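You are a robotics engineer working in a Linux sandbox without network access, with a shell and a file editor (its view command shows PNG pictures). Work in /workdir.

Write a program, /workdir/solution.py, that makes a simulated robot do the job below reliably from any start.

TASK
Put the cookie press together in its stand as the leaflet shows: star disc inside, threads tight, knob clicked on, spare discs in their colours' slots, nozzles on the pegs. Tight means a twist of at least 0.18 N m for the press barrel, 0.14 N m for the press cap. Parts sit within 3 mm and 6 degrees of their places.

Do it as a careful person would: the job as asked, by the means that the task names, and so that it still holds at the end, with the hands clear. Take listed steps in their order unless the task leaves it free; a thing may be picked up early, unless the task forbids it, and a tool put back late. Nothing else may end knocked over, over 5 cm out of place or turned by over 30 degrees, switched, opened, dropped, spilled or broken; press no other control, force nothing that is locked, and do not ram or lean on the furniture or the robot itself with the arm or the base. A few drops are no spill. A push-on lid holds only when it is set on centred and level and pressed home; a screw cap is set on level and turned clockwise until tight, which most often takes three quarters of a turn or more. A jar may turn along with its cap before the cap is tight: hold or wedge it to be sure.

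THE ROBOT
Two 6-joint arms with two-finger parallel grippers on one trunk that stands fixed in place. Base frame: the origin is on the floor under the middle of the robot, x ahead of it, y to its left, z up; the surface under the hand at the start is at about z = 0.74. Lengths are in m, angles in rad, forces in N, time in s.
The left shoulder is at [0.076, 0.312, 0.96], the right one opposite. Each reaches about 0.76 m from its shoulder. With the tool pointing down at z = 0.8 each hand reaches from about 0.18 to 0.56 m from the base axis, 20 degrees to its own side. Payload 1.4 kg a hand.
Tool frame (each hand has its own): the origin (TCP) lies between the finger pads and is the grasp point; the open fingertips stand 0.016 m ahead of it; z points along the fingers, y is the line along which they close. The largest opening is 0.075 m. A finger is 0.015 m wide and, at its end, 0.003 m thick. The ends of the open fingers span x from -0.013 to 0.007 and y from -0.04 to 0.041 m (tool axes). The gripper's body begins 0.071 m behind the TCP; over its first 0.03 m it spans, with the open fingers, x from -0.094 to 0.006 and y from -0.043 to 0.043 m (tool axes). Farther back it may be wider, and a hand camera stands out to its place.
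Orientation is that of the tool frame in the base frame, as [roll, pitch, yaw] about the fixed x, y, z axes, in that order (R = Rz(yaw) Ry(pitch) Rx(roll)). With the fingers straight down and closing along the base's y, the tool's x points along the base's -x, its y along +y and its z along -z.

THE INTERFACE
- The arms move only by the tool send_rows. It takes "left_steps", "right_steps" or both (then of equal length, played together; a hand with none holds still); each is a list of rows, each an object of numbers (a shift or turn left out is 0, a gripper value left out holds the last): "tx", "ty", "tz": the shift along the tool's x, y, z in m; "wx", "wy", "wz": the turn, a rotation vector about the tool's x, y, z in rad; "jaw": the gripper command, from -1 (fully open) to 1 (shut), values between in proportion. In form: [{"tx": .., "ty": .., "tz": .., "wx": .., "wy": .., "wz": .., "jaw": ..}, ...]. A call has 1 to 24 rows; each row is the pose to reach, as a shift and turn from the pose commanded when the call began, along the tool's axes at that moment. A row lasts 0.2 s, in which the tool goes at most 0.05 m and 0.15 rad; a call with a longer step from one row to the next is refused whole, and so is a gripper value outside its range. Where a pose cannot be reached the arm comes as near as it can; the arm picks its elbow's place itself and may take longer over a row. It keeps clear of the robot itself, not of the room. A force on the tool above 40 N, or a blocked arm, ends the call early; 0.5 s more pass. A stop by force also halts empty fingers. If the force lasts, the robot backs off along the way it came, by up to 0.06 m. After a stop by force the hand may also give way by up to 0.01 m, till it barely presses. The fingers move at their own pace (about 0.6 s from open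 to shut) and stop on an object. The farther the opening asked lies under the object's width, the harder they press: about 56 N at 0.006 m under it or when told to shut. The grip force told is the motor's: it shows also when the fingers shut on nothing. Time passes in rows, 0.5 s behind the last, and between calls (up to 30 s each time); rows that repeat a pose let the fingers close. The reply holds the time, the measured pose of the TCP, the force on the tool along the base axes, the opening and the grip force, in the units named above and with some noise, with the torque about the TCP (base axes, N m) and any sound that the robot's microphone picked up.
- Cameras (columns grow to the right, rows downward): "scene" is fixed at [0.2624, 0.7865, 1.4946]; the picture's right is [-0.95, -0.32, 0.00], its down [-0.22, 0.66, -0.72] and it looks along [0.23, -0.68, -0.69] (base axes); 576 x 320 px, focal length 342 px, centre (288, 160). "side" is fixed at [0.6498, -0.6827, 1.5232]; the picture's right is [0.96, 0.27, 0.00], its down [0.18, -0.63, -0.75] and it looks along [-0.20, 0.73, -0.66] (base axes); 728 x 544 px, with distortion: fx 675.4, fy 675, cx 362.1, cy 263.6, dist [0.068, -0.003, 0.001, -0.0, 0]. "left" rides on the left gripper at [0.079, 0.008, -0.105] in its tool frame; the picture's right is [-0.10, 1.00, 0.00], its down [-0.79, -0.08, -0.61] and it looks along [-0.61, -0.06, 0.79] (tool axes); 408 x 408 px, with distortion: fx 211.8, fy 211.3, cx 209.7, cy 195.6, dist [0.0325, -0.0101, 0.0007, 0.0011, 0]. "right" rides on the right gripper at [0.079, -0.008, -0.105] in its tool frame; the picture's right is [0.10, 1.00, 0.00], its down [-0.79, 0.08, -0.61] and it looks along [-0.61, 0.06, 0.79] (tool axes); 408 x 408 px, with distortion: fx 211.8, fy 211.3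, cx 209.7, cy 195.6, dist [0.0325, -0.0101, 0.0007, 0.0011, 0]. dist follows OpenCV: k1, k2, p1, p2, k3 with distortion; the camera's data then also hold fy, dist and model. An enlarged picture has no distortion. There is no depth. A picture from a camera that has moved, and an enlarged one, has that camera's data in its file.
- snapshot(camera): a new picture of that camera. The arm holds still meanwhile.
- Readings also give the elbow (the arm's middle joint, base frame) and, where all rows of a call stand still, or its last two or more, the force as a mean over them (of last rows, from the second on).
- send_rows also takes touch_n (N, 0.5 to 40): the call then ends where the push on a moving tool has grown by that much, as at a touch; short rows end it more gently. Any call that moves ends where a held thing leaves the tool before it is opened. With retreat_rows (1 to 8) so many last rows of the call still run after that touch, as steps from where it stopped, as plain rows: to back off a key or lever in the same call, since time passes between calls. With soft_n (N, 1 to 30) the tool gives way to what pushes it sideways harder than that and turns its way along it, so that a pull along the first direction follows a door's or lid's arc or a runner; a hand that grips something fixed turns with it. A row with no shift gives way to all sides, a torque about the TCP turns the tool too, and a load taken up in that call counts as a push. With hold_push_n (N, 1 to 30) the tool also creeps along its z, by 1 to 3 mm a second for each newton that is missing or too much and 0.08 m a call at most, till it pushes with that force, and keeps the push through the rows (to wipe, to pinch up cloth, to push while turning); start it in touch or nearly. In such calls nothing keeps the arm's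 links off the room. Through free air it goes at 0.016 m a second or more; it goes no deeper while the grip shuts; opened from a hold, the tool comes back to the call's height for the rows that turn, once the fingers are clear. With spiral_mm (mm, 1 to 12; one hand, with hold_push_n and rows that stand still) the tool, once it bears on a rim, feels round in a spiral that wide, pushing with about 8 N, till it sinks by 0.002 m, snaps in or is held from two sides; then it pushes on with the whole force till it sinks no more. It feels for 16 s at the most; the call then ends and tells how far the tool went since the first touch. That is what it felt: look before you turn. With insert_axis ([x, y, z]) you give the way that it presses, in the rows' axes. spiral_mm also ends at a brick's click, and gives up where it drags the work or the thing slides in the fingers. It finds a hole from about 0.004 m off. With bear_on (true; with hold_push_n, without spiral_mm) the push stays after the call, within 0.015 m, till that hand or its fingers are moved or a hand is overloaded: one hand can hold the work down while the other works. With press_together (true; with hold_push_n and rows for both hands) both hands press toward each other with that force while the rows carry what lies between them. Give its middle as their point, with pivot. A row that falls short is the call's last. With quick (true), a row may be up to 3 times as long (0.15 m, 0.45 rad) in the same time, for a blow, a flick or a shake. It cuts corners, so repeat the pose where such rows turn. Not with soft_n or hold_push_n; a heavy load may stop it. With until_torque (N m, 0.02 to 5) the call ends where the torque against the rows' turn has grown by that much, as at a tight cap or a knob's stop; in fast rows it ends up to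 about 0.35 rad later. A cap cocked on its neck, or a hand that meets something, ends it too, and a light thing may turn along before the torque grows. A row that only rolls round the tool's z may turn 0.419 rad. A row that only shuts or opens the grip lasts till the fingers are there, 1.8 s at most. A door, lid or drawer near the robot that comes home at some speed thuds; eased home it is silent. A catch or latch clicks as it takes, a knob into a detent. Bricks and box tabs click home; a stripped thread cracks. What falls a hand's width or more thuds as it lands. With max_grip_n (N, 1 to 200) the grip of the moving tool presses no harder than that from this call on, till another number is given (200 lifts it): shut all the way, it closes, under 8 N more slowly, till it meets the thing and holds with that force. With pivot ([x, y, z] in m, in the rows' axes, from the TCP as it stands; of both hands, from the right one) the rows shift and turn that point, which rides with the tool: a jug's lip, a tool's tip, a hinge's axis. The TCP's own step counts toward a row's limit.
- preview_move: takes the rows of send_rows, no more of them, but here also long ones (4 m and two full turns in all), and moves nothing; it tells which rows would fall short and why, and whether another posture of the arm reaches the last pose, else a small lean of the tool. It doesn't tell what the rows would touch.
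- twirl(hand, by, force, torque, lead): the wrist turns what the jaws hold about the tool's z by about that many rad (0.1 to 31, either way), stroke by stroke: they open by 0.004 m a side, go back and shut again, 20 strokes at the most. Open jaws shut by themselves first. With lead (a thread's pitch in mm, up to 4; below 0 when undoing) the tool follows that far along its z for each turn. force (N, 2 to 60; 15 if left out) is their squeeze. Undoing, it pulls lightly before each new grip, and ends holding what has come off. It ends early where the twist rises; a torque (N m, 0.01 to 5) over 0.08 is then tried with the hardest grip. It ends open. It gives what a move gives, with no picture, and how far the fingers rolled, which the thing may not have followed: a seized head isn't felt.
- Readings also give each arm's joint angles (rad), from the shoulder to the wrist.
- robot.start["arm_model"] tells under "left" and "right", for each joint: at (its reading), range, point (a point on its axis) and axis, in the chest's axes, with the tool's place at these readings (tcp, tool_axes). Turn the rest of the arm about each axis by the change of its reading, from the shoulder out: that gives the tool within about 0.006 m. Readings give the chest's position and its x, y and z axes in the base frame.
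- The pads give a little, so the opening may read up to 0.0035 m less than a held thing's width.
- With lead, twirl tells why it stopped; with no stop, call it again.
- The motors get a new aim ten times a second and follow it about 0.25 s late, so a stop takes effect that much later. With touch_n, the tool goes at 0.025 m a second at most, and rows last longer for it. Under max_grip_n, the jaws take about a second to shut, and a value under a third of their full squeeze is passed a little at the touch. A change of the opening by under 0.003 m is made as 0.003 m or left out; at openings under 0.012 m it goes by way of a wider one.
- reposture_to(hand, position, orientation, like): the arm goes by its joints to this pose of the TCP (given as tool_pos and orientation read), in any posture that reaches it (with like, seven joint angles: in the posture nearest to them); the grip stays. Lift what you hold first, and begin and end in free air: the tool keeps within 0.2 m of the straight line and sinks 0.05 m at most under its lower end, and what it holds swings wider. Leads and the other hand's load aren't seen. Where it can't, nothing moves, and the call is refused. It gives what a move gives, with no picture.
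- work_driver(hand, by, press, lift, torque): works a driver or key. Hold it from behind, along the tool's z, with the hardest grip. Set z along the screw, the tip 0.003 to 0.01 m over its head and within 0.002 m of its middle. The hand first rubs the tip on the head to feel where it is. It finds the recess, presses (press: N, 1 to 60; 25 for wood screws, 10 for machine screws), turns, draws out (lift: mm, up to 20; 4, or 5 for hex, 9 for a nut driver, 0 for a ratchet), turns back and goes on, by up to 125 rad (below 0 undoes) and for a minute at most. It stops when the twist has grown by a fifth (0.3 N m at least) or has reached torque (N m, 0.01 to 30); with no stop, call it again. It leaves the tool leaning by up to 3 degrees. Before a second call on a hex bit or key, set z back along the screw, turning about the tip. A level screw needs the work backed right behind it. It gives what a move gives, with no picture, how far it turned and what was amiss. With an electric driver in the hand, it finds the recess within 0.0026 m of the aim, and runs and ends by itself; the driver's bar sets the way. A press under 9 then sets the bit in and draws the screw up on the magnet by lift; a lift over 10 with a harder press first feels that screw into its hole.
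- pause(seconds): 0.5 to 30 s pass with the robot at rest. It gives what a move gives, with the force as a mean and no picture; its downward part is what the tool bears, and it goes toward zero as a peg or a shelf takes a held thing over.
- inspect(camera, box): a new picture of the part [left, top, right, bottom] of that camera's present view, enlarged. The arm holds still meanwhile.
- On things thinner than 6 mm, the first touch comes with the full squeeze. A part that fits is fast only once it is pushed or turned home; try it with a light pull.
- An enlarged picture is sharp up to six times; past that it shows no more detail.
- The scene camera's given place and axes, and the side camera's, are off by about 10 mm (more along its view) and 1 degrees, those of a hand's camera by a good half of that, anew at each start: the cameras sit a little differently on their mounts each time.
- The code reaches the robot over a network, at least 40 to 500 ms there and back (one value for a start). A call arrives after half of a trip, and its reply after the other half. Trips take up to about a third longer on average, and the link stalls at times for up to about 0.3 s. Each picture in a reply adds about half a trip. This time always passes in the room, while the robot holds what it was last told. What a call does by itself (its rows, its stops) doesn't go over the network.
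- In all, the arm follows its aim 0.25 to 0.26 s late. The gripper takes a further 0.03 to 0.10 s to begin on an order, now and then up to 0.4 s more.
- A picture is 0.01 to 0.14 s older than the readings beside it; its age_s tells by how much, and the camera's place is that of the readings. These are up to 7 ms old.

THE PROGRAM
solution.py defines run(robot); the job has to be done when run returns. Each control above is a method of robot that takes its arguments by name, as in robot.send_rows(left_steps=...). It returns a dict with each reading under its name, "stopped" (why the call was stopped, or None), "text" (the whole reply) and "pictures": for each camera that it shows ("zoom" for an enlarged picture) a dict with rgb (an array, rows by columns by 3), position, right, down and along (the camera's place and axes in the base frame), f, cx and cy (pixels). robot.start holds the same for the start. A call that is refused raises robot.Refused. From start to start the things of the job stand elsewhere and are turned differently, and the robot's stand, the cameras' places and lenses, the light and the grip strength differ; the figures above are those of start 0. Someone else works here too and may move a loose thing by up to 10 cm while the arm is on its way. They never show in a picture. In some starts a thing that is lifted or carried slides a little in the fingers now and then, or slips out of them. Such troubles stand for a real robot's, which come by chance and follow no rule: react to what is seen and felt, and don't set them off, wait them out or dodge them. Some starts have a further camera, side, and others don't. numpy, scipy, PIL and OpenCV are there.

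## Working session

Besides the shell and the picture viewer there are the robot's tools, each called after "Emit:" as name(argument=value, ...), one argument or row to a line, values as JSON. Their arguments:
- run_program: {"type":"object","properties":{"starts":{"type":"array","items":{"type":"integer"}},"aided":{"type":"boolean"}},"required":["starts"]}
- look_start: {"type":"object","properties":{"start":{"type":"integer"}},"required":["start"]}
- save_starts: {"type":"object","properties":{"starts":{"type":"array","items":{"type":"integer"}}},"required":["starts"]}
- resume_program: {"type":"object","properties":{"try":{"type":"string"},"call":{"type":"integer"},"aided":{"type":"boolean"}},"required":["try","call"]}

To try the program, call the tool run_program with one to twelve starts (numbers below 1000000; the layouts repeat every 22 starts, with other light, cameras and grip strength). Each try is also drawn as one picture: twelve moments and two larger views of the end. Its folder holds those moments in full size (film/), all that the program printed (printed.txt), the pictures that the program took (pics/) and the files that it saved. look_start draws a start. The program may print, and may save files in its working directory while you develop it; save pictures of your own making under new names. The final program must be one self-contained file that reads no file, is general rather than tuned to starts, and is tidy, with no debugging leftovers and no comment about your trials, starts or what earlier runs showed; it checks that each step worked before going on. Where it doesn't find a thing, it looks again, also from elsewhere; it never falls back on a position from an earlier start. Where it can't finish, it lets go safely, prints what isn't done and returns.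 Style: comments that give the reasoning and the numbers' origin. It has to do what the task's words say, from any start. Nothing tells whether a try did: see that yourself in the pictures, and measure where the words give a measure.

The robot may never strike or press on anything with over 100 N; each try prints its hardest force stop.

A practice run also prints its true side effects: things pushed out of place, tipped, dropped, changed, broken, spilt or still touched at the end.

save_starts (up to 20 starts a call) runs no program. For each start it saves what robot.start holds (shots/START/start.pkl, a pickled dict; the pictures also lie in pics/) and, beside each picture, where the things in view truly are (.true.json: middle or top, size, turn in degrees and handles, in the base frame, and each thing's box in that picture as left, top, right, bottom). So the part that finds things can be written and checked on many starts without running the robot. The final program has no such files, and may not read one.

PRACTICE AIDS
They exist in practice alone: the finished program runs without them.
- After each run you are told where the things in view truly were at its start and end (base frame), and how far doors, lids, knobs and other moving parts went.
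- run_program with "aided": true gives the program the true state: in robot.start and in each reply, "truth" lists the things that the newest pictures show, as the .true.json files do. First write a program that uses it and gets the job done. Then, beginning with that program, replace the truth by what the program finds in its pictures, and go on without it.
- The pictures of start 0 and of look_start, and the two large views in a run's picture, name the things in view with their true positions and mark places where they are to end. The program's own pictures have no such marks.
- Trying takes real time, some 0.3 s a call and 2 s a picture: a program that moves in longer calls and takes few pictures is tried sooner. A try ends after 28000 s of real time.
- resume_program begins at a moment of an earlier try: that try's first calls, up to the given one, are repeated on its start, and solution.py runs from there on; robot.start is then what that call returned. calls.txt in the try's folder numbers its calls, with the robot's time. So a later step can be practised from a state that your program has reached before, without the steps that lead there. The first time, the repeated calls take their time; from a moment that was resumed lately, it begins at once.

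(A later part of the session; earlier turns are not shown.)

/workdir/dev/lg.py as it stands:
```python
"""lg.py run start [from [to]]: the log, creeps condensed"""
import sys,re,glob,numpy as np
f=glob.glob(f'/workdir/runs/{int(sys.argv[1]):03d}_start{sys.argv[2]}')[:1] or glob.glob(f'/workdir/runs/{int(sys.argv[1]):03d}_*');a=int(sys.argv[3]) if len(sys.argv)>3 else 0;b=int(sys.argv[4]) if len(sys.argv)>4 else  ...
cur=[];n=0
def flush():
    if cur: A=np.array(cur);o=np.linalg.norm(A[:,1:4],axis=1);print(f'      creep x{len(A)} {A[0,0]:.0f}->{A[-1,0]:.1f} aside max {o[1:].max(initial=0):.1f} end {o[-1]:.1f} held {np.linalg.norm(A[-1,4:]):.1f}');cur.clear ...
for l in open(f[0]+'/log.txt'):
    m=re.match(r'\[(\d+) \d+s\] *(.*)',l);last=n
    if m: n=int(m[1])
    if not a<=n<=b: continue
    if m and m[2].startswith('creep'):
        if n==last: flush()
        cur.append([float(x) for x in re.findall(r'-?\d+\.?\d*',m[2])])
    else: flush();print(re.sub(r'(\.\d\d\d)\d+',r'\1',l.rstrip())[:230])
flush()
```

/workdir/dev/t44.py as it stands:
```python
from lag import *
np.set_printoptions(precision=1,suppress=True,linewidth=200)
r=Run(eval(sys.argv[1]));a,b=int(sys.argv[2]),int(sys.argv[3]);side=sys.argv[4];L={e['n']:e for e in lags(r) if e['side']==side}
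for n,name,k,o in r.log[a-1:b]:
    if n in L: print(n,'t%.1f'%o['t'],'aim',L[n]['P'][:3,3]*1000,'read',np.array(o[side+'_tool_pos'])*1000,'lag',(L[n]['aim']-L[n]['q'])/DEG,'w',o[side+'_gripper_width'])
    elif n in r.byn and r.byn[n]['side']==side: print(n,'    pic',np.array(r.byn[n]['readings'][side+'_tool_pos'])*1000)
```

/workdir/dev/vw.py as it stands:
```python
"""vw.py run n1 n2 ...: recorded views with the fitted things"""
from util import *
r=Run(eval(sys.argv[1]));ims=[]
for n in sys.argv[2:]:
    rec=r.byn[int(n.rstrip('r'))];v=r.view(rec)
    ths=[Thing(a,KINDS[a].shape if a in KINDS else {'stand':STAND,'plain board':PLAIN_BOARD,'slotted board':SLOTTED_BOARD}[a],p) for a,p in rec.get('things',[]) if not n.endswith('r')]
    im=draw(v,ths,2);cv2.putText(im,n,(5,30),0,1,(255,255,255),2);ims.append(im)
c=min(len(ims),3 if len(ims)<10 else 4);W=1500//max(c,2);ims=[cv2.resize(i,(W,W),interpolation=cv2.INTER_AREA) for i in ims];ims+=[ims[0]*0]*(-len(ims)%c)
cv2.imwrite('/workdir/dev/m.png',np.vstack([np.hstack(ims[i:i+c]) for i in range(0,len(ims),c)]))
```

```bash
cd /workdir/dev && export OPENBLAS_NUM_THREADS=1; python3 vw.py "(44,122)" 274 314 321; cd ..; python3 dev/lg.py 044 122 106 432 | grep -E "spot (red|blue|green) disc 1|found (blue|green)|plan" | cut -c1-110; python3 dev/lg.py 044 122 0 40 | grep -E "misfits|mount"; cd dev; python3 t44.py "(44,122)" 273 276 right
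```

```text
[106 177s] plan red disc 0.193 R2/180 (0.56,0.06,t90)
[108 181s] spot red disc 1 0.789 53 [ 0.4 0.1 -0. 0. 0.1 -1. ]
[113 184s] spot red disc 1 0.857 52 [ 0.4 0. -0.1 -0. -0.2 0.5]
[124 194s] spot red disc 1 0.851 40 [ 0.3 0. 0.4 0. -0.3 -0.2]
[124 194s] plan red disc 0.155 (0.56,0.06,t90)
[211 264s] found green disc 0.805 [ 537.8 -318.3 774. ] [-10. -0.3 0.1]
[211 264s] found blue disc 0.814 [ 577.3 -318.9 773.2] [-10. -0.3 0.3]
[218 282s] plan red disc 0.231 L2/180 (0.56,0.06,t90)
[221 289s] spot red disc 1 0.957 38 [ 0.9 -0.6 0.1 0.5 0. -0.9]
[226 293s] spot red disc 1 0.952 38 [-0.2 2.4 0.1 -0.2 -0. -0. ]
[237 303s] spot red disc 1 0.928 49 [ 0.8 -0.2 0.7 -0.4 -0.8 0.2]
[237 303s] plan red disc 0.098 (0.56,0.06,t90)
[271 331s] plan blue disc 0.856 R2/180 (0.56,0.03,t90)
[274 338s] spot blue disc 1 0.780 44 [17.2 -1.3 0.2 -0. -0.7 -1.7]
[311 357s] found green disc 0.799 [ 538.9 -318.9 773.7] [-10. -0.3 -0. ]
[311 357s] found blue disc 0.838 [ 578.1 -319.2 773.2] [-10. -0.3 0.3]
[312 366s] plan blue disc 1.046 R2/180 (0.56,0.03,t90)
[314 369s] spot blue disc 1 0.710 44 [-0.6 3.9 0.7 0.1 -0.3 4.8]
[321 375s] spot blue disc 1 0.616 42 [ 5.6 0.6 -0. -0.1 0.6 0.3]
[333 386s] spot blue disc 1 0.957 36 [-0.4 -1.6 0.1 -1.2 0.3 0.3]
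[333 386s] plan blue disc 0.136 (0.56,0.03,t90)
[429 466s] plan green disc 0.170 R2/180 (0.57,-0.00,t90)
[432 474s] spot green disc 1 0.621 44 [ 0.8 -0.4 -0.2 0. -0.4 3.8]
[1 0s] mount left 0.810 [ 0.4 1.5 -0.4 0.2 0. -0.1]
[4 3s] mount right 0.754 [-4.3 -2. -2.6 -0.3 -0.1 0.1]
[36 61s] misfits [2. 1.3 1. 3.8 1.5 1.2 0.9 1.5 1.2 4. 1.8] [ 0. 0. 3.8 0.4 -0.1 0. -0. -0. -0. -2.8 -2.4 -1.5 0.2 0.3 0.2 0.4 0.5 -0.1 -0.1 0.2 -0.2 0.2]
273 t337.9 aim [ 588.7 -307.5  832.7] read [ 592.6 -306.2  837.1] lag [-0.   1.1 -1.1  1.4  0.3  0.3] w 0.0131
274     pic [ 592.6 -306.2  837.1]
275 t341.3 aim [ 301.3 -412.8 1071.7] read [ 301.8 -412.3 1072.6] lag [-0.4 -0.5  0.8 -0.7 -0.3  0.4] w 0.0131
```

View /workdir/dev/m.png

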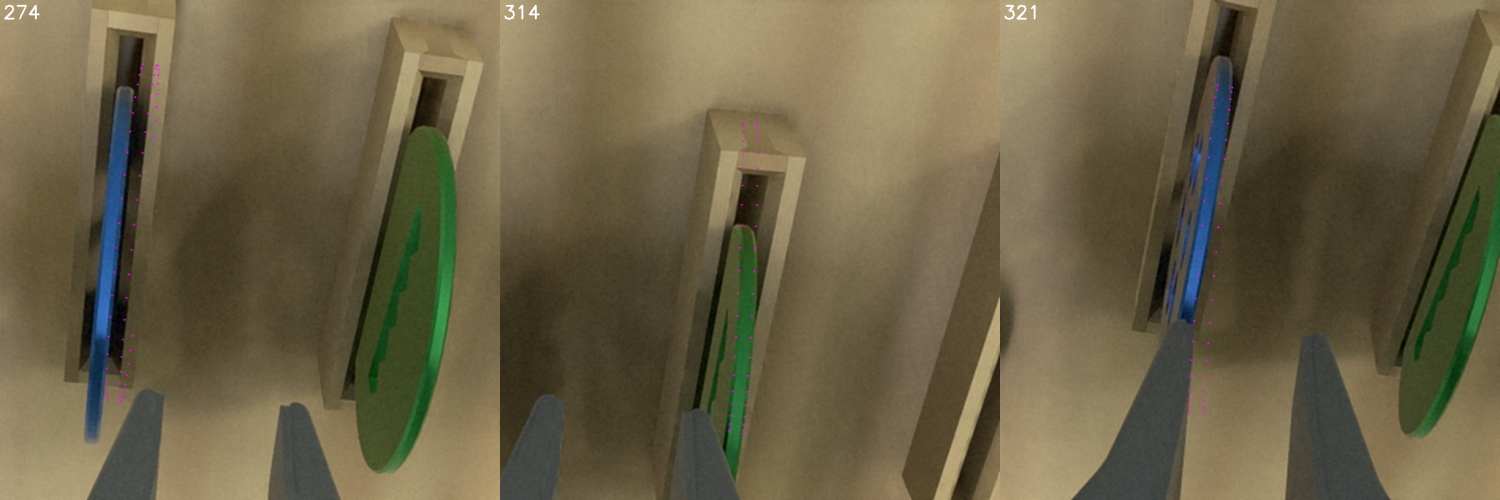

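```bash
cd /workdir && python3 - <<'EOF'
import re,glob,numpy as np
np.set_printoptions(precision=1,suppress=True,linewidth=200)
for d in sorted(glob.glob('runs/044_*')):
    t=open(d+'/log.txt').read();t=t[t.index('CHECKPOINT plunger'):t.index('CHECKPOINT cap')]
    R=np.array([[float(x) for x in re.findall(r'-?\d+\.?\d*',l.split('push')[1])] for l in t.splitlines() if ' push ' in l])
    print(d[-3:],len(R),'maxpush',R[:,0].max(),'maxaside',np.hypot(R[:,2],R[:,3]).max().round(1),'end aside',R[-1,2:4],'steer end',R[-1,5:7],'max',np.hypot(R[:,5],R[:,6]).max().round(1),'left',R[-1,1].round(1),'maxjump',(-np.diff(R[:,1])).max().round(1),re.findall(r'INSERTED plunger (.*?\]).*? (t\d+)',t))
EOF
sed -n 60,175p src/10_shapes.py
```

```text
111 35 maxpush 12.0 maxaside 2.7 end aside [-1.5  0. ] steer end [4.  1.2] max 4.2 left 1.4 maxjump 10.7 [('[ 0.9 1. 0.2 0.1 0.2 -0. ]', 't0')]
118 27 maxpush 10.0 maxaside 2.8 end aside [-1.7  0.1] steer end [3.2 1.8] max 3.7 left 1.6 maxjump 7.2 [('[-2.7 -1.2 1. -0.1 0.9 -0. ]', 't1')]
119 42 maxpush 9.0 maxaside 2.1 end aside [-1.2  0.7] steer end [-0.4 -0.1] max 0.4 left -0.3 maxjump 6.0 [('[ 0.4 -0.2 0.5 0.2 -0.5 0. ]', 't0')]
120 28 maxpush 11.0 maxaside 2.4 end aside [-1.6 -1.5] steer end [-0.   0.2] max 0.8 left 1.4 maxjump 8.1 [('[-0. -0.1 0.4 -0.1 -0.3 -0. ]', 't0')]
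121 31 maxpush 10.0 maxaside 2.2 end aside [-1.4 -1.2] steer end [ 2.2 -0.1] max 2.2 left 0.2 maxjump 6.9 [('[ 0.3 -0.1 0.4 0. -0.3 0. ]', 't0')]
122 28 maxpush 12.0 maxaside 2.2 end aside [-1.9 -0.7] steer end [ 2.  -0.8] max 2.2 left -1.5 maxjump 7.6 [('[-0. 0. 0.4 0.2 -0.1 0. ]', 't0')]
123 34 maxpush 8.0 maxaside 1.4 end aside [ 0.3 -0. ] steer end [1.9 0.1] max 1.9 left 2.5 maxjump 8.0 [('[ 1.3 -0.2 0.6 0.3 0.2 -0. ]', 't1')]
124 29 maxpush 11.0 maxaside 1.8 end aside [-1.8 -0.2] steer end [0.4 0.1] max 0.4 left 1.4 maxjump 6.0 [('[-0. -0.2 0.2 -0.1 0.2 -0. ]', 't0')]


def turned(profile, bore=0.0, x=0.0, y=0.0):
    """A solid of revolution from (radius, height) pairs."""
    return Solid([(*corner, z) for r, z in profile for corner in polygon(r, 16, x, y)], bore)


def edge_rows(points, along, face_a, face_b, fillet=0.0):
    """Rows of: the fillet's centre, the edge's direction, both normals, fillet."""
    points, along, face_a, face_b = np.broadcast_arrays(points, along, face_a, face_b)
    centres = points - fillet * (face_a + face_b) / (1 + dot(face_a, face_b))[:, None]
    return np.c_[centres * MM, along, face_a, face_b, np.full(len(points), fillet * MM)]


def level_edges(points, outward, z, faces, fillet):
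    """`faces` are the slopes of the two normals: 0 is outward, 90 is up."""
    outward = np.c_[outward, np.zeros(len(points))]
    a, b = (outward * np.cos(slope * DEG) + UP * np.sin(slope * DEG) for slope in faces)
    return edge_rows(np.c_[points, np.full(len(points), z)], np.cross(UP, outward), a, b, fillet)


def strew(a, b, pitch):
    a, b = np.asarray(a, float), np.asarray(b, float)
    count = max(1, round(np.linalg.norm(b - a) / pitch))
    return a + np.outer((np.arange(count) + 0.7) / (count + 0.4), b - a)


def rim(outline, z, faces, fillet=0.0, pitch=5.0):
    rows = []
    for a, b in zip(outline, np.roll(outline, -1, axis=0)):
        points = strew(a, b, pitch)
        outward = np.tile(unit(b - a)[::-1] * (1, -1), (len(points), 1))
        rows.append(level_edges(points, outward, z, faces, fillet))
    return np.vstack(rows)


def circle(radius, z, faces, fillet=0.0, count=36, x=0.0, y=0.0):
    return level_edges(polygon(radius, count, x, y), polygon(1, count), z, faces, fillet)


def uprights(outline, low, high, fillet=0.0, pitch=5.0):
    outward = np.c_[unit(np.roll(outline, -1, axis=0) - outline)[:, ::-1] * (1, -1), np.zeros(len(outline))]
    return np.vstack([
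        edge_rows(strew((*corner, low), (*corner, high), pitch), UP, outward[i - 1], outward[i], fillet)
        for i, corner in enumerate(outline)])


def flank(low, high, pitch=3.5, x=0.0, y=0.0):
    """A cone between two (radius, height) pairs; its outline depends on the eye."""
    points = strew(low, high, pitch)
    normal = unit(np.subtract(high, low))[::-1] * (1, -1)
    return np.c_[points * MM, np.tile([*normal, x * MM, y * MM], (len(points), 1))]


TOP, BOTTOM, FOOT = (0, 90), (-90, 0), (0, 0)  # the faces that meet in an edge
ON_TOP, UNDERNEATH = (90, 90), (-90, -90)


class Shape:
    def __init__(self, solids, edges=(), flanks=()):
        self.solids = solids
        self.edges = np.vstack([np.zeros((0, 13)), *edges])
        self.flanks = np.vstack([np.zeros((0, 6)), *flanks])
        self.corners = np.vstack([solid.corners for solid in solids])
        self.middle = (self.corners.min(0) + self.corners.max(0)) / 2
        self.radius = np.linalg.norm(self.corners - self.middle, axis=1).max()

    @cached_property
    def skin(self):
        return np.vstack([solid.skin(np.clip(solid.radius / 3.5, 5 * MM, 25 * MM)) for solid in self.solids])

    def outline(self, eye):
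        """Points and directions of the edges that are turned toward an eye."""
        centre, along, a, b, fillet = np.split(self.edges, [3, 6, 9, 12], axis=1)
        sight = unit(eye - centre)
        sees_a, sees_b = dot(a, sight) > 0.03, dot(b, sight) > 0.03
        grazing = unit(np.cross(along, sight))
        grazing *= np.sign(dot(grazing, a + b))[:, None]
        both = sees_a & sees_b
        points = centre + fillet * np.where(both[:, None], unit(a + b), grazing)
        # A well rounded edge shows only where it is the silhouette.
        shown = (sees_a | sees_b) & ~(both & (fillet[:, 0] > 2 * MM))
        points, directions = [points[shown]], [along[shown]]

        r, z, out, up, x, y = self.flanks.T
        cosine = (out * r - up * (eye[2] - z)) / (out * np.hypot(eye[0] - x, eye[1] - y) + 1e-9)
        for side in (-1, 1):
            angle = np.arctan2(eye[1] - y, eye[0] - x) + side * np.arccos(cosine.clip(-1, 1))
            cos, sin = np.cos(angle), np.sin(angle)
            points.append(np.c_[x + r * cos, y + r * sin, z][np.abs(cosine) < 1])
            directions.append(np.c_[-up * cos, -up * sin, out][np.abs(cosine) < 1])
        return np.vstack(points), np.vstack(directions)


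@dataclass(eq=False)
class Thing:
    name: str
    shape: Shape
    pose: np.ndarray

    def at(self, pose):
        return Thing(self.name, self.shape, pose)

    @property
    def middle(self):
        return carry(self.pose, self.shape.middle)

    @property
    def axis(self):
        return self.pose[:3, 2]

    @property
    def corners(self):
        return carry(self.pose, self.shape.corners)

    @property
```

```bash
cd /workdir && wc -l src/*.py && cat src/00_head.py src/10_shapes.py src/15_parts.py
```

```text
   119 src/00_head.py
   220 src/10_shapes.py
    86 src/15_parts.py
   224 src/20_vision.py
   390 src/30_arm.py
   111 src/35_kinds.py
   161 src/40_bench.py
   103 src/45_calibration.py
   198 src/50_survey.py
   198 src/60_planner.py
    82 src/65_eyes.py
   241 src/70_hands.py
   279 src/80_job.py
  2412 total
"""Put the cookie press together in its stand, in the order of the leaflet."""
import itertools
from collections import Counter
from contextlib import suppress
from dataclasses import dataclass
from functools import cached_property

import cv2
import numpy as np
from scipy.optimize import least_squares
from scipy.sparse.csgraph import dijkstra
from scipy.spatial import ConvexHull
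from scipy.spatial.transform import Rotation

MM = 1e-3
DEG = np.pi / 180
TABLE = 0.74  # height of the table top, from the robot's description
UP = np.array([0.0, 0.0, 1.0])


class Setback(Exception):
    """A step did not work out; it may be worth another go."""


# --------------------------------------------------------------------------
# Poses. All are 4x4 matrices, and all helpers also take stacks of them.
# --------------------------------------------------------------------------

def unit(v):
    return v / np.maximum(np.linalg.norm(v, axis=-1, keepdims=True), 1e-12)


def dot(a, b):
    return np.einsum("...i,...i", a, b)


def shift(x=0.0, y=0.0, z=0.0):
    pose = np.tile(np.eye(4), np.broadcast(x, y, z).shape + (1, 1))
    pose[..., 0, 3], pose[..., 1, 3], pose[..., 2, 3] = x, y, z
    return pose


def plane_turn(i, j, angle):
    pose = np.tile(np.eye(4), np.shape(angle) + (1, 1))
    pose[..., i, i] = pose[..., j, j] = np.cos(angle)
    pose[..., j, i] = np.sin(angle)
    pose[..., i, j] = -np.sin(angle)
    return pose


def rx(angle):
    return plane_turn(1, 2, angle)


def ry(angle):
    return plane_turn(2, 0, angle)


def rz(angle):
    return plane_turn(0, 1, angle)


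def inverse(pose):
    return np.linalg.inv(pose)


def rotate(pose, vectors):
    return vectors @ np.swapaxes(pose[..., :3, :3], -1, -2)


def carry(pose, points):
    """Points given in a pose's frame, in the frame that the pose is in."""
    points = np.asarray(points, float)
    origin = pose[..., :3, 3] if points.ndim == 1 else pose[..., None, :3, 3]
    return rotate(pose, points) + origin


def nudge(pose, step):
    """The pose shifted by step[:3] and turned about its origin by step[3:]."""
    step = np.asarray(step, float)
    turn = Rotation.from_rotvec(step[..., 3:]).as_matrix()
    moved = np.broadcast_to(pose, np.broadcast_shapes(pose.shape, turn.shape[:-2] + (4, 4))).copy()
    moved[..., :3, :3] = turn @ pose[..., :3, :3]
    moved[..., :3, 3] += step[..., :3]
    return moved


def step_between(start, end):
    """The step that nudges one pose onto another."""
    turn = Rotation.from_matrix(end[..., :3, :3] @ np.swapaxes(start[..., :3, :3], -1, -2))
    return np.concatenate([end[..., :3, 3] - start[..., :3, 3], turn.as_rotvec()], axis=-1)


def about(pivot):
    """Matrix from a step that turns about a pivot to the same step about the origin."""
    matrix = np.eye(6)
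    matrix[:3, 3:] = np.cross(np.eye(3), pivot)
    return matrix


def swing(a, b):
    """Rotation vector of the shortest turn from direction a to direction b."""
    axis = np.cross(a, b)
    return unit(axis) * np.arctan2(np.linalg.norm(axis, axis=-1), dot(a, b))[..., None]


def angle_between(a, b):
    return np.arccos(np.clip(dot(unit(a), unit(b)), -1, 1))


def heading(pose):
    return np.arctan2(pose[..., 1, 0], pose[..., 0, 0])


def spread(across, height, tilt, spin):
    """Standard deviations of a pose, from millimetres and degrees."""
    return np.array([across * MM, across * MM, height * MM, tilt * DEG, tilt * DEG, spin * DEG])


# --------------------------------------------------------------------------
# Shapes: edges to match in pictures, convex solids that hide and obstruct.
# The builders take millimetres and degrees.
# --------------------------------------------------------------------------

class Solid:
    """A convex body; one can see through it along a bore about its z axis."""

    def __init__(self, corners, bore=0.0):
        hull = ConvexHull(np.asarray(corners, float) * MM)
        self.corners = hull.points[hull.vertices]
        self.faces = hull.points[hull.simplices]
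        self.planes = np.unique(hull.equations.round(6), axis=0)
        self.middle = (self.corners.min(0) + self.corners.max(0)) / 2
        self.radius = np.linalg.norm(self.corners - self.middle, axis=1).max()
        self.bore = bore * MM

    def distance(self, points):
        """Signed distance; off a corner it errs on the near, safe side."""
        return (self.planes[:, :3] @ points.T + self.planes[:, 3:]).max(0)

    def hides(self, eye, points):
        # Shrunk by 0.6 mm, so that a body does not hide its own rounded edges.
        outside = self.planes[:, :3] @ eye + self.planes[:, 3] + 0.6 * MM
        rate = (points - eye) @ self.planes[:, :3].T + 1e-12
        enter = np.where(rate < 0, -outside / rate, 0).max(1).clip(0, 1)
        leave = np.where(rate > 0, -outside / rate, 1).min(1).clip(0, 1)
        hidden = enter < leave
        if self.bore:
            off_axis = [np.hypot(*(eye + (points - eye) * t[:, None]).T[:2]) for t in (enter, leave)]
            hidden &= np.maximum(*off_axis) > self.bore + 0.6 * MM
        return hidden

    def skin(self, pitch):
        """Points all over the surface, about a pitch apart."""
        points = []
        for a, b, c in self.faces:
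            n = int(2 * max(map(np.linalg.norm, (a - b, b - c, c - a))) / pitch) + 1
            i, j = np.triu_indices(n + 1)
            points.append(a + np.outer(i / n, b - a) + np.outer(1 - j / n, c - a))
        points = np.vstack(points)
        # In each cell keep the point on the most faces, so the edges survive.
        faces = (np.abs(points @ self.planes[:, :3].T + self.planes[:, 3]) < 1e-5).sum(1)
        points = points[np.argsort(-faces, kind="stable")]
        _, first = np.unique((points / pitch).round(), axis=0, return_index=True)
        return np.unique(np.vstack([self.corners, points[first]]).round(6), axis=0)


def polygon(radius, sides, x=0.0, y=0.0):
    angles = np.arange(sides) * 2 * np.pi / sides
    return np.c_[x + radius * np.cos(angles), y + radius * np.sin(angles)]


def rectangle(length, width, x=0.0, y=0.0):
    return np.array([(-1, -1), (1, -1), (1, 1), (-1, 1)]) * (length / 2, width / 2) + (x, y)


def prism(outline, low, high, bore=0.0):
    return Solid([(*corner, z) for corner in outline for z in (low, high)], bore)


def turned(profile, bore=0.0, x=0.0, y=0.0):
    """A solid of revolution from (radius, height) pairs."""
    return Solid([(*corner, z) for r, z in profile for corner in polygon(r, 16, x, y)], bore)


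def edge_rows(points, along, face_a, face_b, fillet=0.0):
    """Rows of: the fillet's centre, the edge's direction, both normals, fillet."""
    points, along, face_a, face_b = np.broadcast_arrays(points, along, face_a, face_b)
    centres = points - fillet * (face_a + face_b) / (1 + dot(face_a, face_b))[:, None]
    return np.c_[centres * MM, along, face_a, face_b, np.full(len(points), fillet * MM)]


def level_edges(points, outward, z, faces, fillet):
    """`faces` are the slopes of the two normals: 0 is outward, 90 is up."""
    outward = np.c_[outward, np.zeros(len(points))]
    a, b = (outward * np.cos(slope * DEG) + UP * np.sin(slope * DEG) for slope in faces)
    return edge_rows(np.c_[points, np.full(len(points), z)], np.cross(UP, outward), a, b, fillet)


def strew(a, b, pitch):
    a, b = np.asarray(a, float), np.asarray(b, float)
    count = max(1, round(np.linalg.norm(b - a) / pitch))
    return a + np.outer((np.arange(count) + 0.7) / (count + 0.4), b - a)


def rim(outline, z, faces, fillet=0.0, pitch=5.0):
    rows = []
    for a, b in zip(outline, np.roll(outline, -1, axis=0)):
        points = strew(a, b, pitch)
        outward = np.tile(unit(b - a)[::-1] * (1, -1), (len(points), 1))
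        rows.append(level_edges(points, outward, z, faces, fillet))
    return np.vstack(rows)


def circle(radius, z, faces, fillet=0.0, count=36, x=0.0, y=0.0):
    return level_edges(polygon(radius, count, x, y), polygon(1, count), z, faces, fillet)


def uprights(outline, low, high, fillet=0.0, pitch=5.0):
    outward = np.c_[unit(np.roll(outline, -1, axis=0) - outline)[:, ::-1] * (1, -1), np.zeros(len(outline))]
    return np.vstack([
        edge_rows(strew((*corner, low), (*corner, high), pitch), UP, outward[i - 1], outward[i], fillet)
        for i, corner in enumerate(outline)])


def flank(low, high, pitch=3.5, x=0.0, y=0.0):
    """A cone between two (radius, height) pairs; its outline depends on the eye."""
    points = strew(low, high, pitch)
    normal = unit(np.subtract(high, low))[::-1] * (1, -1)
    return np.c_[points * MM, np.tile([*normal, x * MM, y * MM], (len(points), 1))]


TOP, BOTTOM, FOOT = (0, 90), (-90, 0), (0, 0)  # the faces that meet in an edge
ON_TOP, UNDERNEATH = (90, 90), (-90, -90)


class Shape:
    def __init__(self, solids, edges=(), flanks=()):
        self.solids = solids
        self.edges = np.vstack([np.zeros((0, 13)), *edges])
        self.flanks = np.vstack([np.zeros((0, 6)), *flanks])
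        self.corners = np.vstack([solid.corners for solid in solids])
        self.middle = (self.corners.min(0) + self.corners.max(0)) / 2
        self.radius = np.linalg.norm(self.corners - self.middle, axis=1).max()

    @cached_property
    def skin(self):
        return np.vstack([solid.skin(np.clip(solid.radius / 3.5, 5 * MM, 25 * MM)) for solid in self.solids])

    def outline(self, eye):
        """Points and directions of the edges that are turned toward an eye."""
        centre, along, a, b, fillet = np.split(self.edges, [3, 6, 9, 12], axis=1)
        sight = unit(eye - centre)
        sees_a, sees_b = dot(a, sight) > 0.03, dot(b, sight) > 0.03
        grazing = unit(np.cross(along, sight))
        grazing *= np.sign(dot(grazing, a + b))[:, None]
        both = sees_a & sees_b
        points = centre + fillet * np.where(both[:, None], unit(a + b), grazing)
        # A well rounded edge shows only where it is the silhouette.
        shown = (sees_a | sees_b) & ~(both & (fillet[:, 0] > 2 * MM))
        points, directions = [points[shown]], [along[shown]]

        r, z, out, up, x, y = self.flanks.T
        cosine = (out * r - up * (eye[2] - z)) / (out * np.hypot(eye[0] - x, eye[1] - y) + 1e-9)
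        for side in (-1, 1):
            angle = np.arctan2(eye[1] - y, eye[0] - x) + side * np.arccos(cosine.clip(-1, 1))
            cos, sin = np.cos(angle), np.sin(angle)
            points.append(np.c_[x + r * cos, y + r * sin, z][np.abs(cosine) < 1])
            directions.append(np.c_[-up * cos, -up * sin, out][np.abs(cosine) < 1])
        return np.vstack(points), np.vstack(directions)


@dataclass(eq=False)
class Thing:
    name: str
    shape: Shape
    pose: np.ndarray

    def at(self, pose):
        return Thing(self.name, self.shape, pose)

    @property
    def middle(self):
        return carry(self.pose, self.shape.middle)

    @property
    def axis(self):
        return self.pose[:3, 2]

    @property
    def corners(self):
        return carry(self.pose, self.shape.corners)

    @property
    def bottom(self):
        return self.corners[:, 2].min()

    @property
    def top(self):
        return self.corners[:, 2].max()

    def hides(self, eye, points):
        back = inverse(self.pose)
        eye, points = carry(back, eye), carry(back, points)
        rays = unit(points - eye)
        hidden = np.zeros(len(points), bool)
        for solid in self.shape.solids:
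            to_middle = solid.middle - eye
            near = to_middle @ to_middle - (rays @ to_middle).clip(0) ** 2 < solid.radius ** 2
            if near.any():
                hidden[near] |= solid.hides(eye, points[near])
        return hidden

    def distance(self, points, limit):
        """Signed distance of points from the thing, cut off at a limit."""
        result = np.full(len(points), limit)
        offset = points - self.middle
        close = np.flatnonzero(dot(offset, offset) < (self.shape.radius + limit) ** 2)
        local = carry(inverse(self.pose), points[close])
        for solid in self.shape.solids if len(close) else ():
            inside = ((local > solid.corners.min(0) - limit) & (local < solid.corners.max(0) + limit)).all(1)
            if inside.any():
                result[close[inside]] = np.minimum(result[close[inside]], solid.distance(local[inside]))
        return result


def room_about(shape, poses, obstacles, limit=0.03):
    """Distance from the table and the obstacles for each pose of a shape."""
    room = (carry(poses, shape.corners)[..., 2].min(1) - TABLE).clip(None, limit)
    middles = carry(poses, shape.middle)
    for thing in obstacles:
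        close = thing.distance(middles, shape.radius + limit) < shape.radius + limit
        if close.any():
            points = carry(poses[close], shape.skin)
            distances = thing.distance(points.reshape(-1, 3), limit).reshape(len(points), -1)
            room[close] = np.minimum(room[close], distances.min(1))
    return room


# --------------------------------------------------------------------------
# The things of the job, measured in enlarged pictures. A part's z axis points
# up when it is assembled, and its origin is at the middle of its lower end.
# --------------------------------------------------------------------------

DECK = 18.0  # top of the stand's plate
PEGS = [(-60, -24), (-105, -24), (-85, 26)]
SLOT_X, SLOT_YS = 88.0, (33, 0, -33)
HOLDER_SPOTS, TRIVET = [(55, -20), (55, 20), (55, 60)], (58, -70)  # on the slotted board
BOARDS = ("first board", "second board")


def stand_shape():
    plate, wall = rectangle(260, 110), polygon(41.1, 6)
    solids = [prism(plate, 0, DECK), prism(wall, DECK - 2, 26, bore=33)]
    # An edge in a shaded corner shows half a millimetre up the wall.
    edges = [rim(plate, DECK - 0.4, TOP, 1.2, 10), rim(rectangle(259, 109), -0.4, FOOT, pitch=20),
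             rim(wall, 26, TOP), rim(wall, DECK + 0.5, FOOT, pitch=10),
             rim(polygon(36.5, 6), 26, (180, 90)), rim(polygon(34.2, 6), DECK + 0.5, (180, 180), pitch=10)]
    flanks = []
    for y in SLOT_YS:
        holder = rectangle(55.1, 10.2, SLOT_X, y)
        solids.append(prism(holder, DECK - 2, 32))
        edges += [rim(holder, 32, TOP, pitch=6), rim(holder, DECK + 0.5, FOOT, pitch=6), uprights(holder, DECK, 32)]
    for x, y in PEGS:
        profile = [(8.3, DECK), (8.3, 27.3), (5.5, 30.5)]
        solids.append(turned(profile, x=x, y=y))
        edges += [circle(5.5, 30.5, (40, 90), count=12, x=x, y=y), circle(8.3, DECK, FOOT, count=14, x=x, y=y)]
        flanks += [flank(low, high, 3, x, y) for low, high in zip(profile, profile[1:])]
    return Shape(solids, edges, flanks)


def board_shapes():
    """The plain drying board, the slotted one's disc holders and trivet, and both together."""
    slab = rectangle(210, 210)
    plain = Shape([prism(slab, 0, 10)], [rim(slab, 10, TOP, 1, 10), rim(slab, 0.5, FOOT, pitch=20)])
    outlines = [rectangle(55.1, 10.2, x, y) for x, y in HOLDER_SPOTS]
    holders = Shape([*(prism(outline, 8, 24) for outline in outlines), turned([(18, 8), (18, 19.5)], 0, *TRIVET)],
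                    [rim(outline, z, faces, pitch=10) for outline in outlines for z, faces in ((24, TOP), (10, FOOT))])
    return plain, holders, Shape(plain.solids + holders.solids, [plain.edges, holders.edges])


def on_edge(x, y, floor):
    """The pose of a disc that stands in a slot."""
    return shift(x * MM, y * MM, (floor + 23.5) * MM) @ rx(np.pi / 2) @ shift(z=-MM)


def leaflet_shape():
    """A card on a prop, leaning back 30 degrees from the middle of its lower edge."""
    outline = np.array([(55, 210, 95), (0, 210, 0), (0, -210, 0), (55, -210, 95)])
    front = unit(np.array([-95, 0, 55]))
    return Shape([Solid([(x, y, z) for x, z in ((0, 0), (153, 265), (193, 0)) for y in (-210, 210)])],
                 [edge_rows(strew(a, b, np.linalg.norm(b - a) / 25), unit(b - a), front, front)
                  for a, b in zip(outline, outline[1:])])


STAND, LEAFLET = stand_shape(), leaflet_shape()
PLAIN_BOARD, HOLDERS, SLOTTED_BOARD = board_shapes()
RACKS = [*(on_edge(x, y, 10) for x, y in HOLDER_SPOTS), shift(*np.r_[TRIVET, 19.5] * MM)]  # where discs dry
HEXAGON = polygon(33.5, 6)
RING = Shape([prism(HEXAGON, 3, 20, bore=26.6), prism(HEXAGON, 0, 4, bore=19.3)],
             [rim(HEXAGON, 20, TOP, 0.5), rim(HEXAGON, 0, BOTTOM, 0.5), uprights(HEXAGON, 0, 20, 2.1),
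              circle(26.6, 20, ON_TOP), circle(19.3, 3.5, ON_TOP, count=24), circle(19.3, 0, UNDERNEATH)])
DISC = Shape([turned([(23.5, 0), (23.5, 2)])],
             [circle(23.5, 2, TOP, 0.4, count=48), circle(23.5, 0, BOTTOM, 0.4, count=48)])
NOZZLE = Shape([turned([(12.5, 0), (12.5, 14), (4.5, 42)])],
               [circle(12.5, 0, BOTTOM, count=24), circle(12.5, 14, (0, 16), 3, count=24),
                circle(3.2, 42, ON_TOP, count=8), circle(9.8, 0.5, UNDERNEATH, count=18)],
               [flank((12.5, 0), (12.5, 14)), flank((12.5, 14), (4.5, 42))])
BARREL = Shape([turned([(24, 0), (24, 85)], bore=21)],
               [circle(r, end - up * chamfer, (up * a, up * b)) for end, up in ((0, -1), (85, 1))
                for r, chamfer, a, b in ((24, 1, 0, 45), (23, 0, 45, 90), (22, 0, 90, 90), (21, 1, 135, 135))],
               [flank((24, 3), (24, 82), 4)])
PLUNGER = Shape([turned([(18.5, 0), (20.5, 2), (20.5, 12)]), turned([(4.5, 10), (4.5, 110), (2.8, 112.5)])],
                [circle(20.4, 12, TOP, 0.5), circle(20.5, 2, (-45, 0)), circle(18.5, 0, (-90, -45), count=18),
                 circle(2.9, 112.5, (35, 90), count=8), circle(4.5, 110, (0, 35), count=10)],
                [flank((20.5, 2), (20.5, 12)), flank((4.5, 12), (4.5, 110))])
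CAP = Shape([turned([(29, 0), (29, 15), (27, 17)])],
            [circle(27, 17, (45, 90)), circle(28.7, 15.3, (0, 45)), circle(28.7, 0, BOTTOM),
             circle(5.25, 17, ON_TOP, count=16), circle(26, 0, UNDERNEATH)],
            [flank((28.7, 0), (28.7, 15.3))])
KNOB = Shape([turned([(11, 8), (19, 13), (19, 22.5), (18, 25), (15.5, 26)]), turned([(11, 0), (11, 10)])],
             [circle(19, 26, TOP, 3.5), circle(19, 13, (-58, 0), 2.1), circle(11, 0, BOTTOM, count=20),
              circle(6.3, 0, UNDERNEATH, count=10)],
             [flank((19, 14), (19, 22.5)), flank((11, 0), (11, 8))])
```

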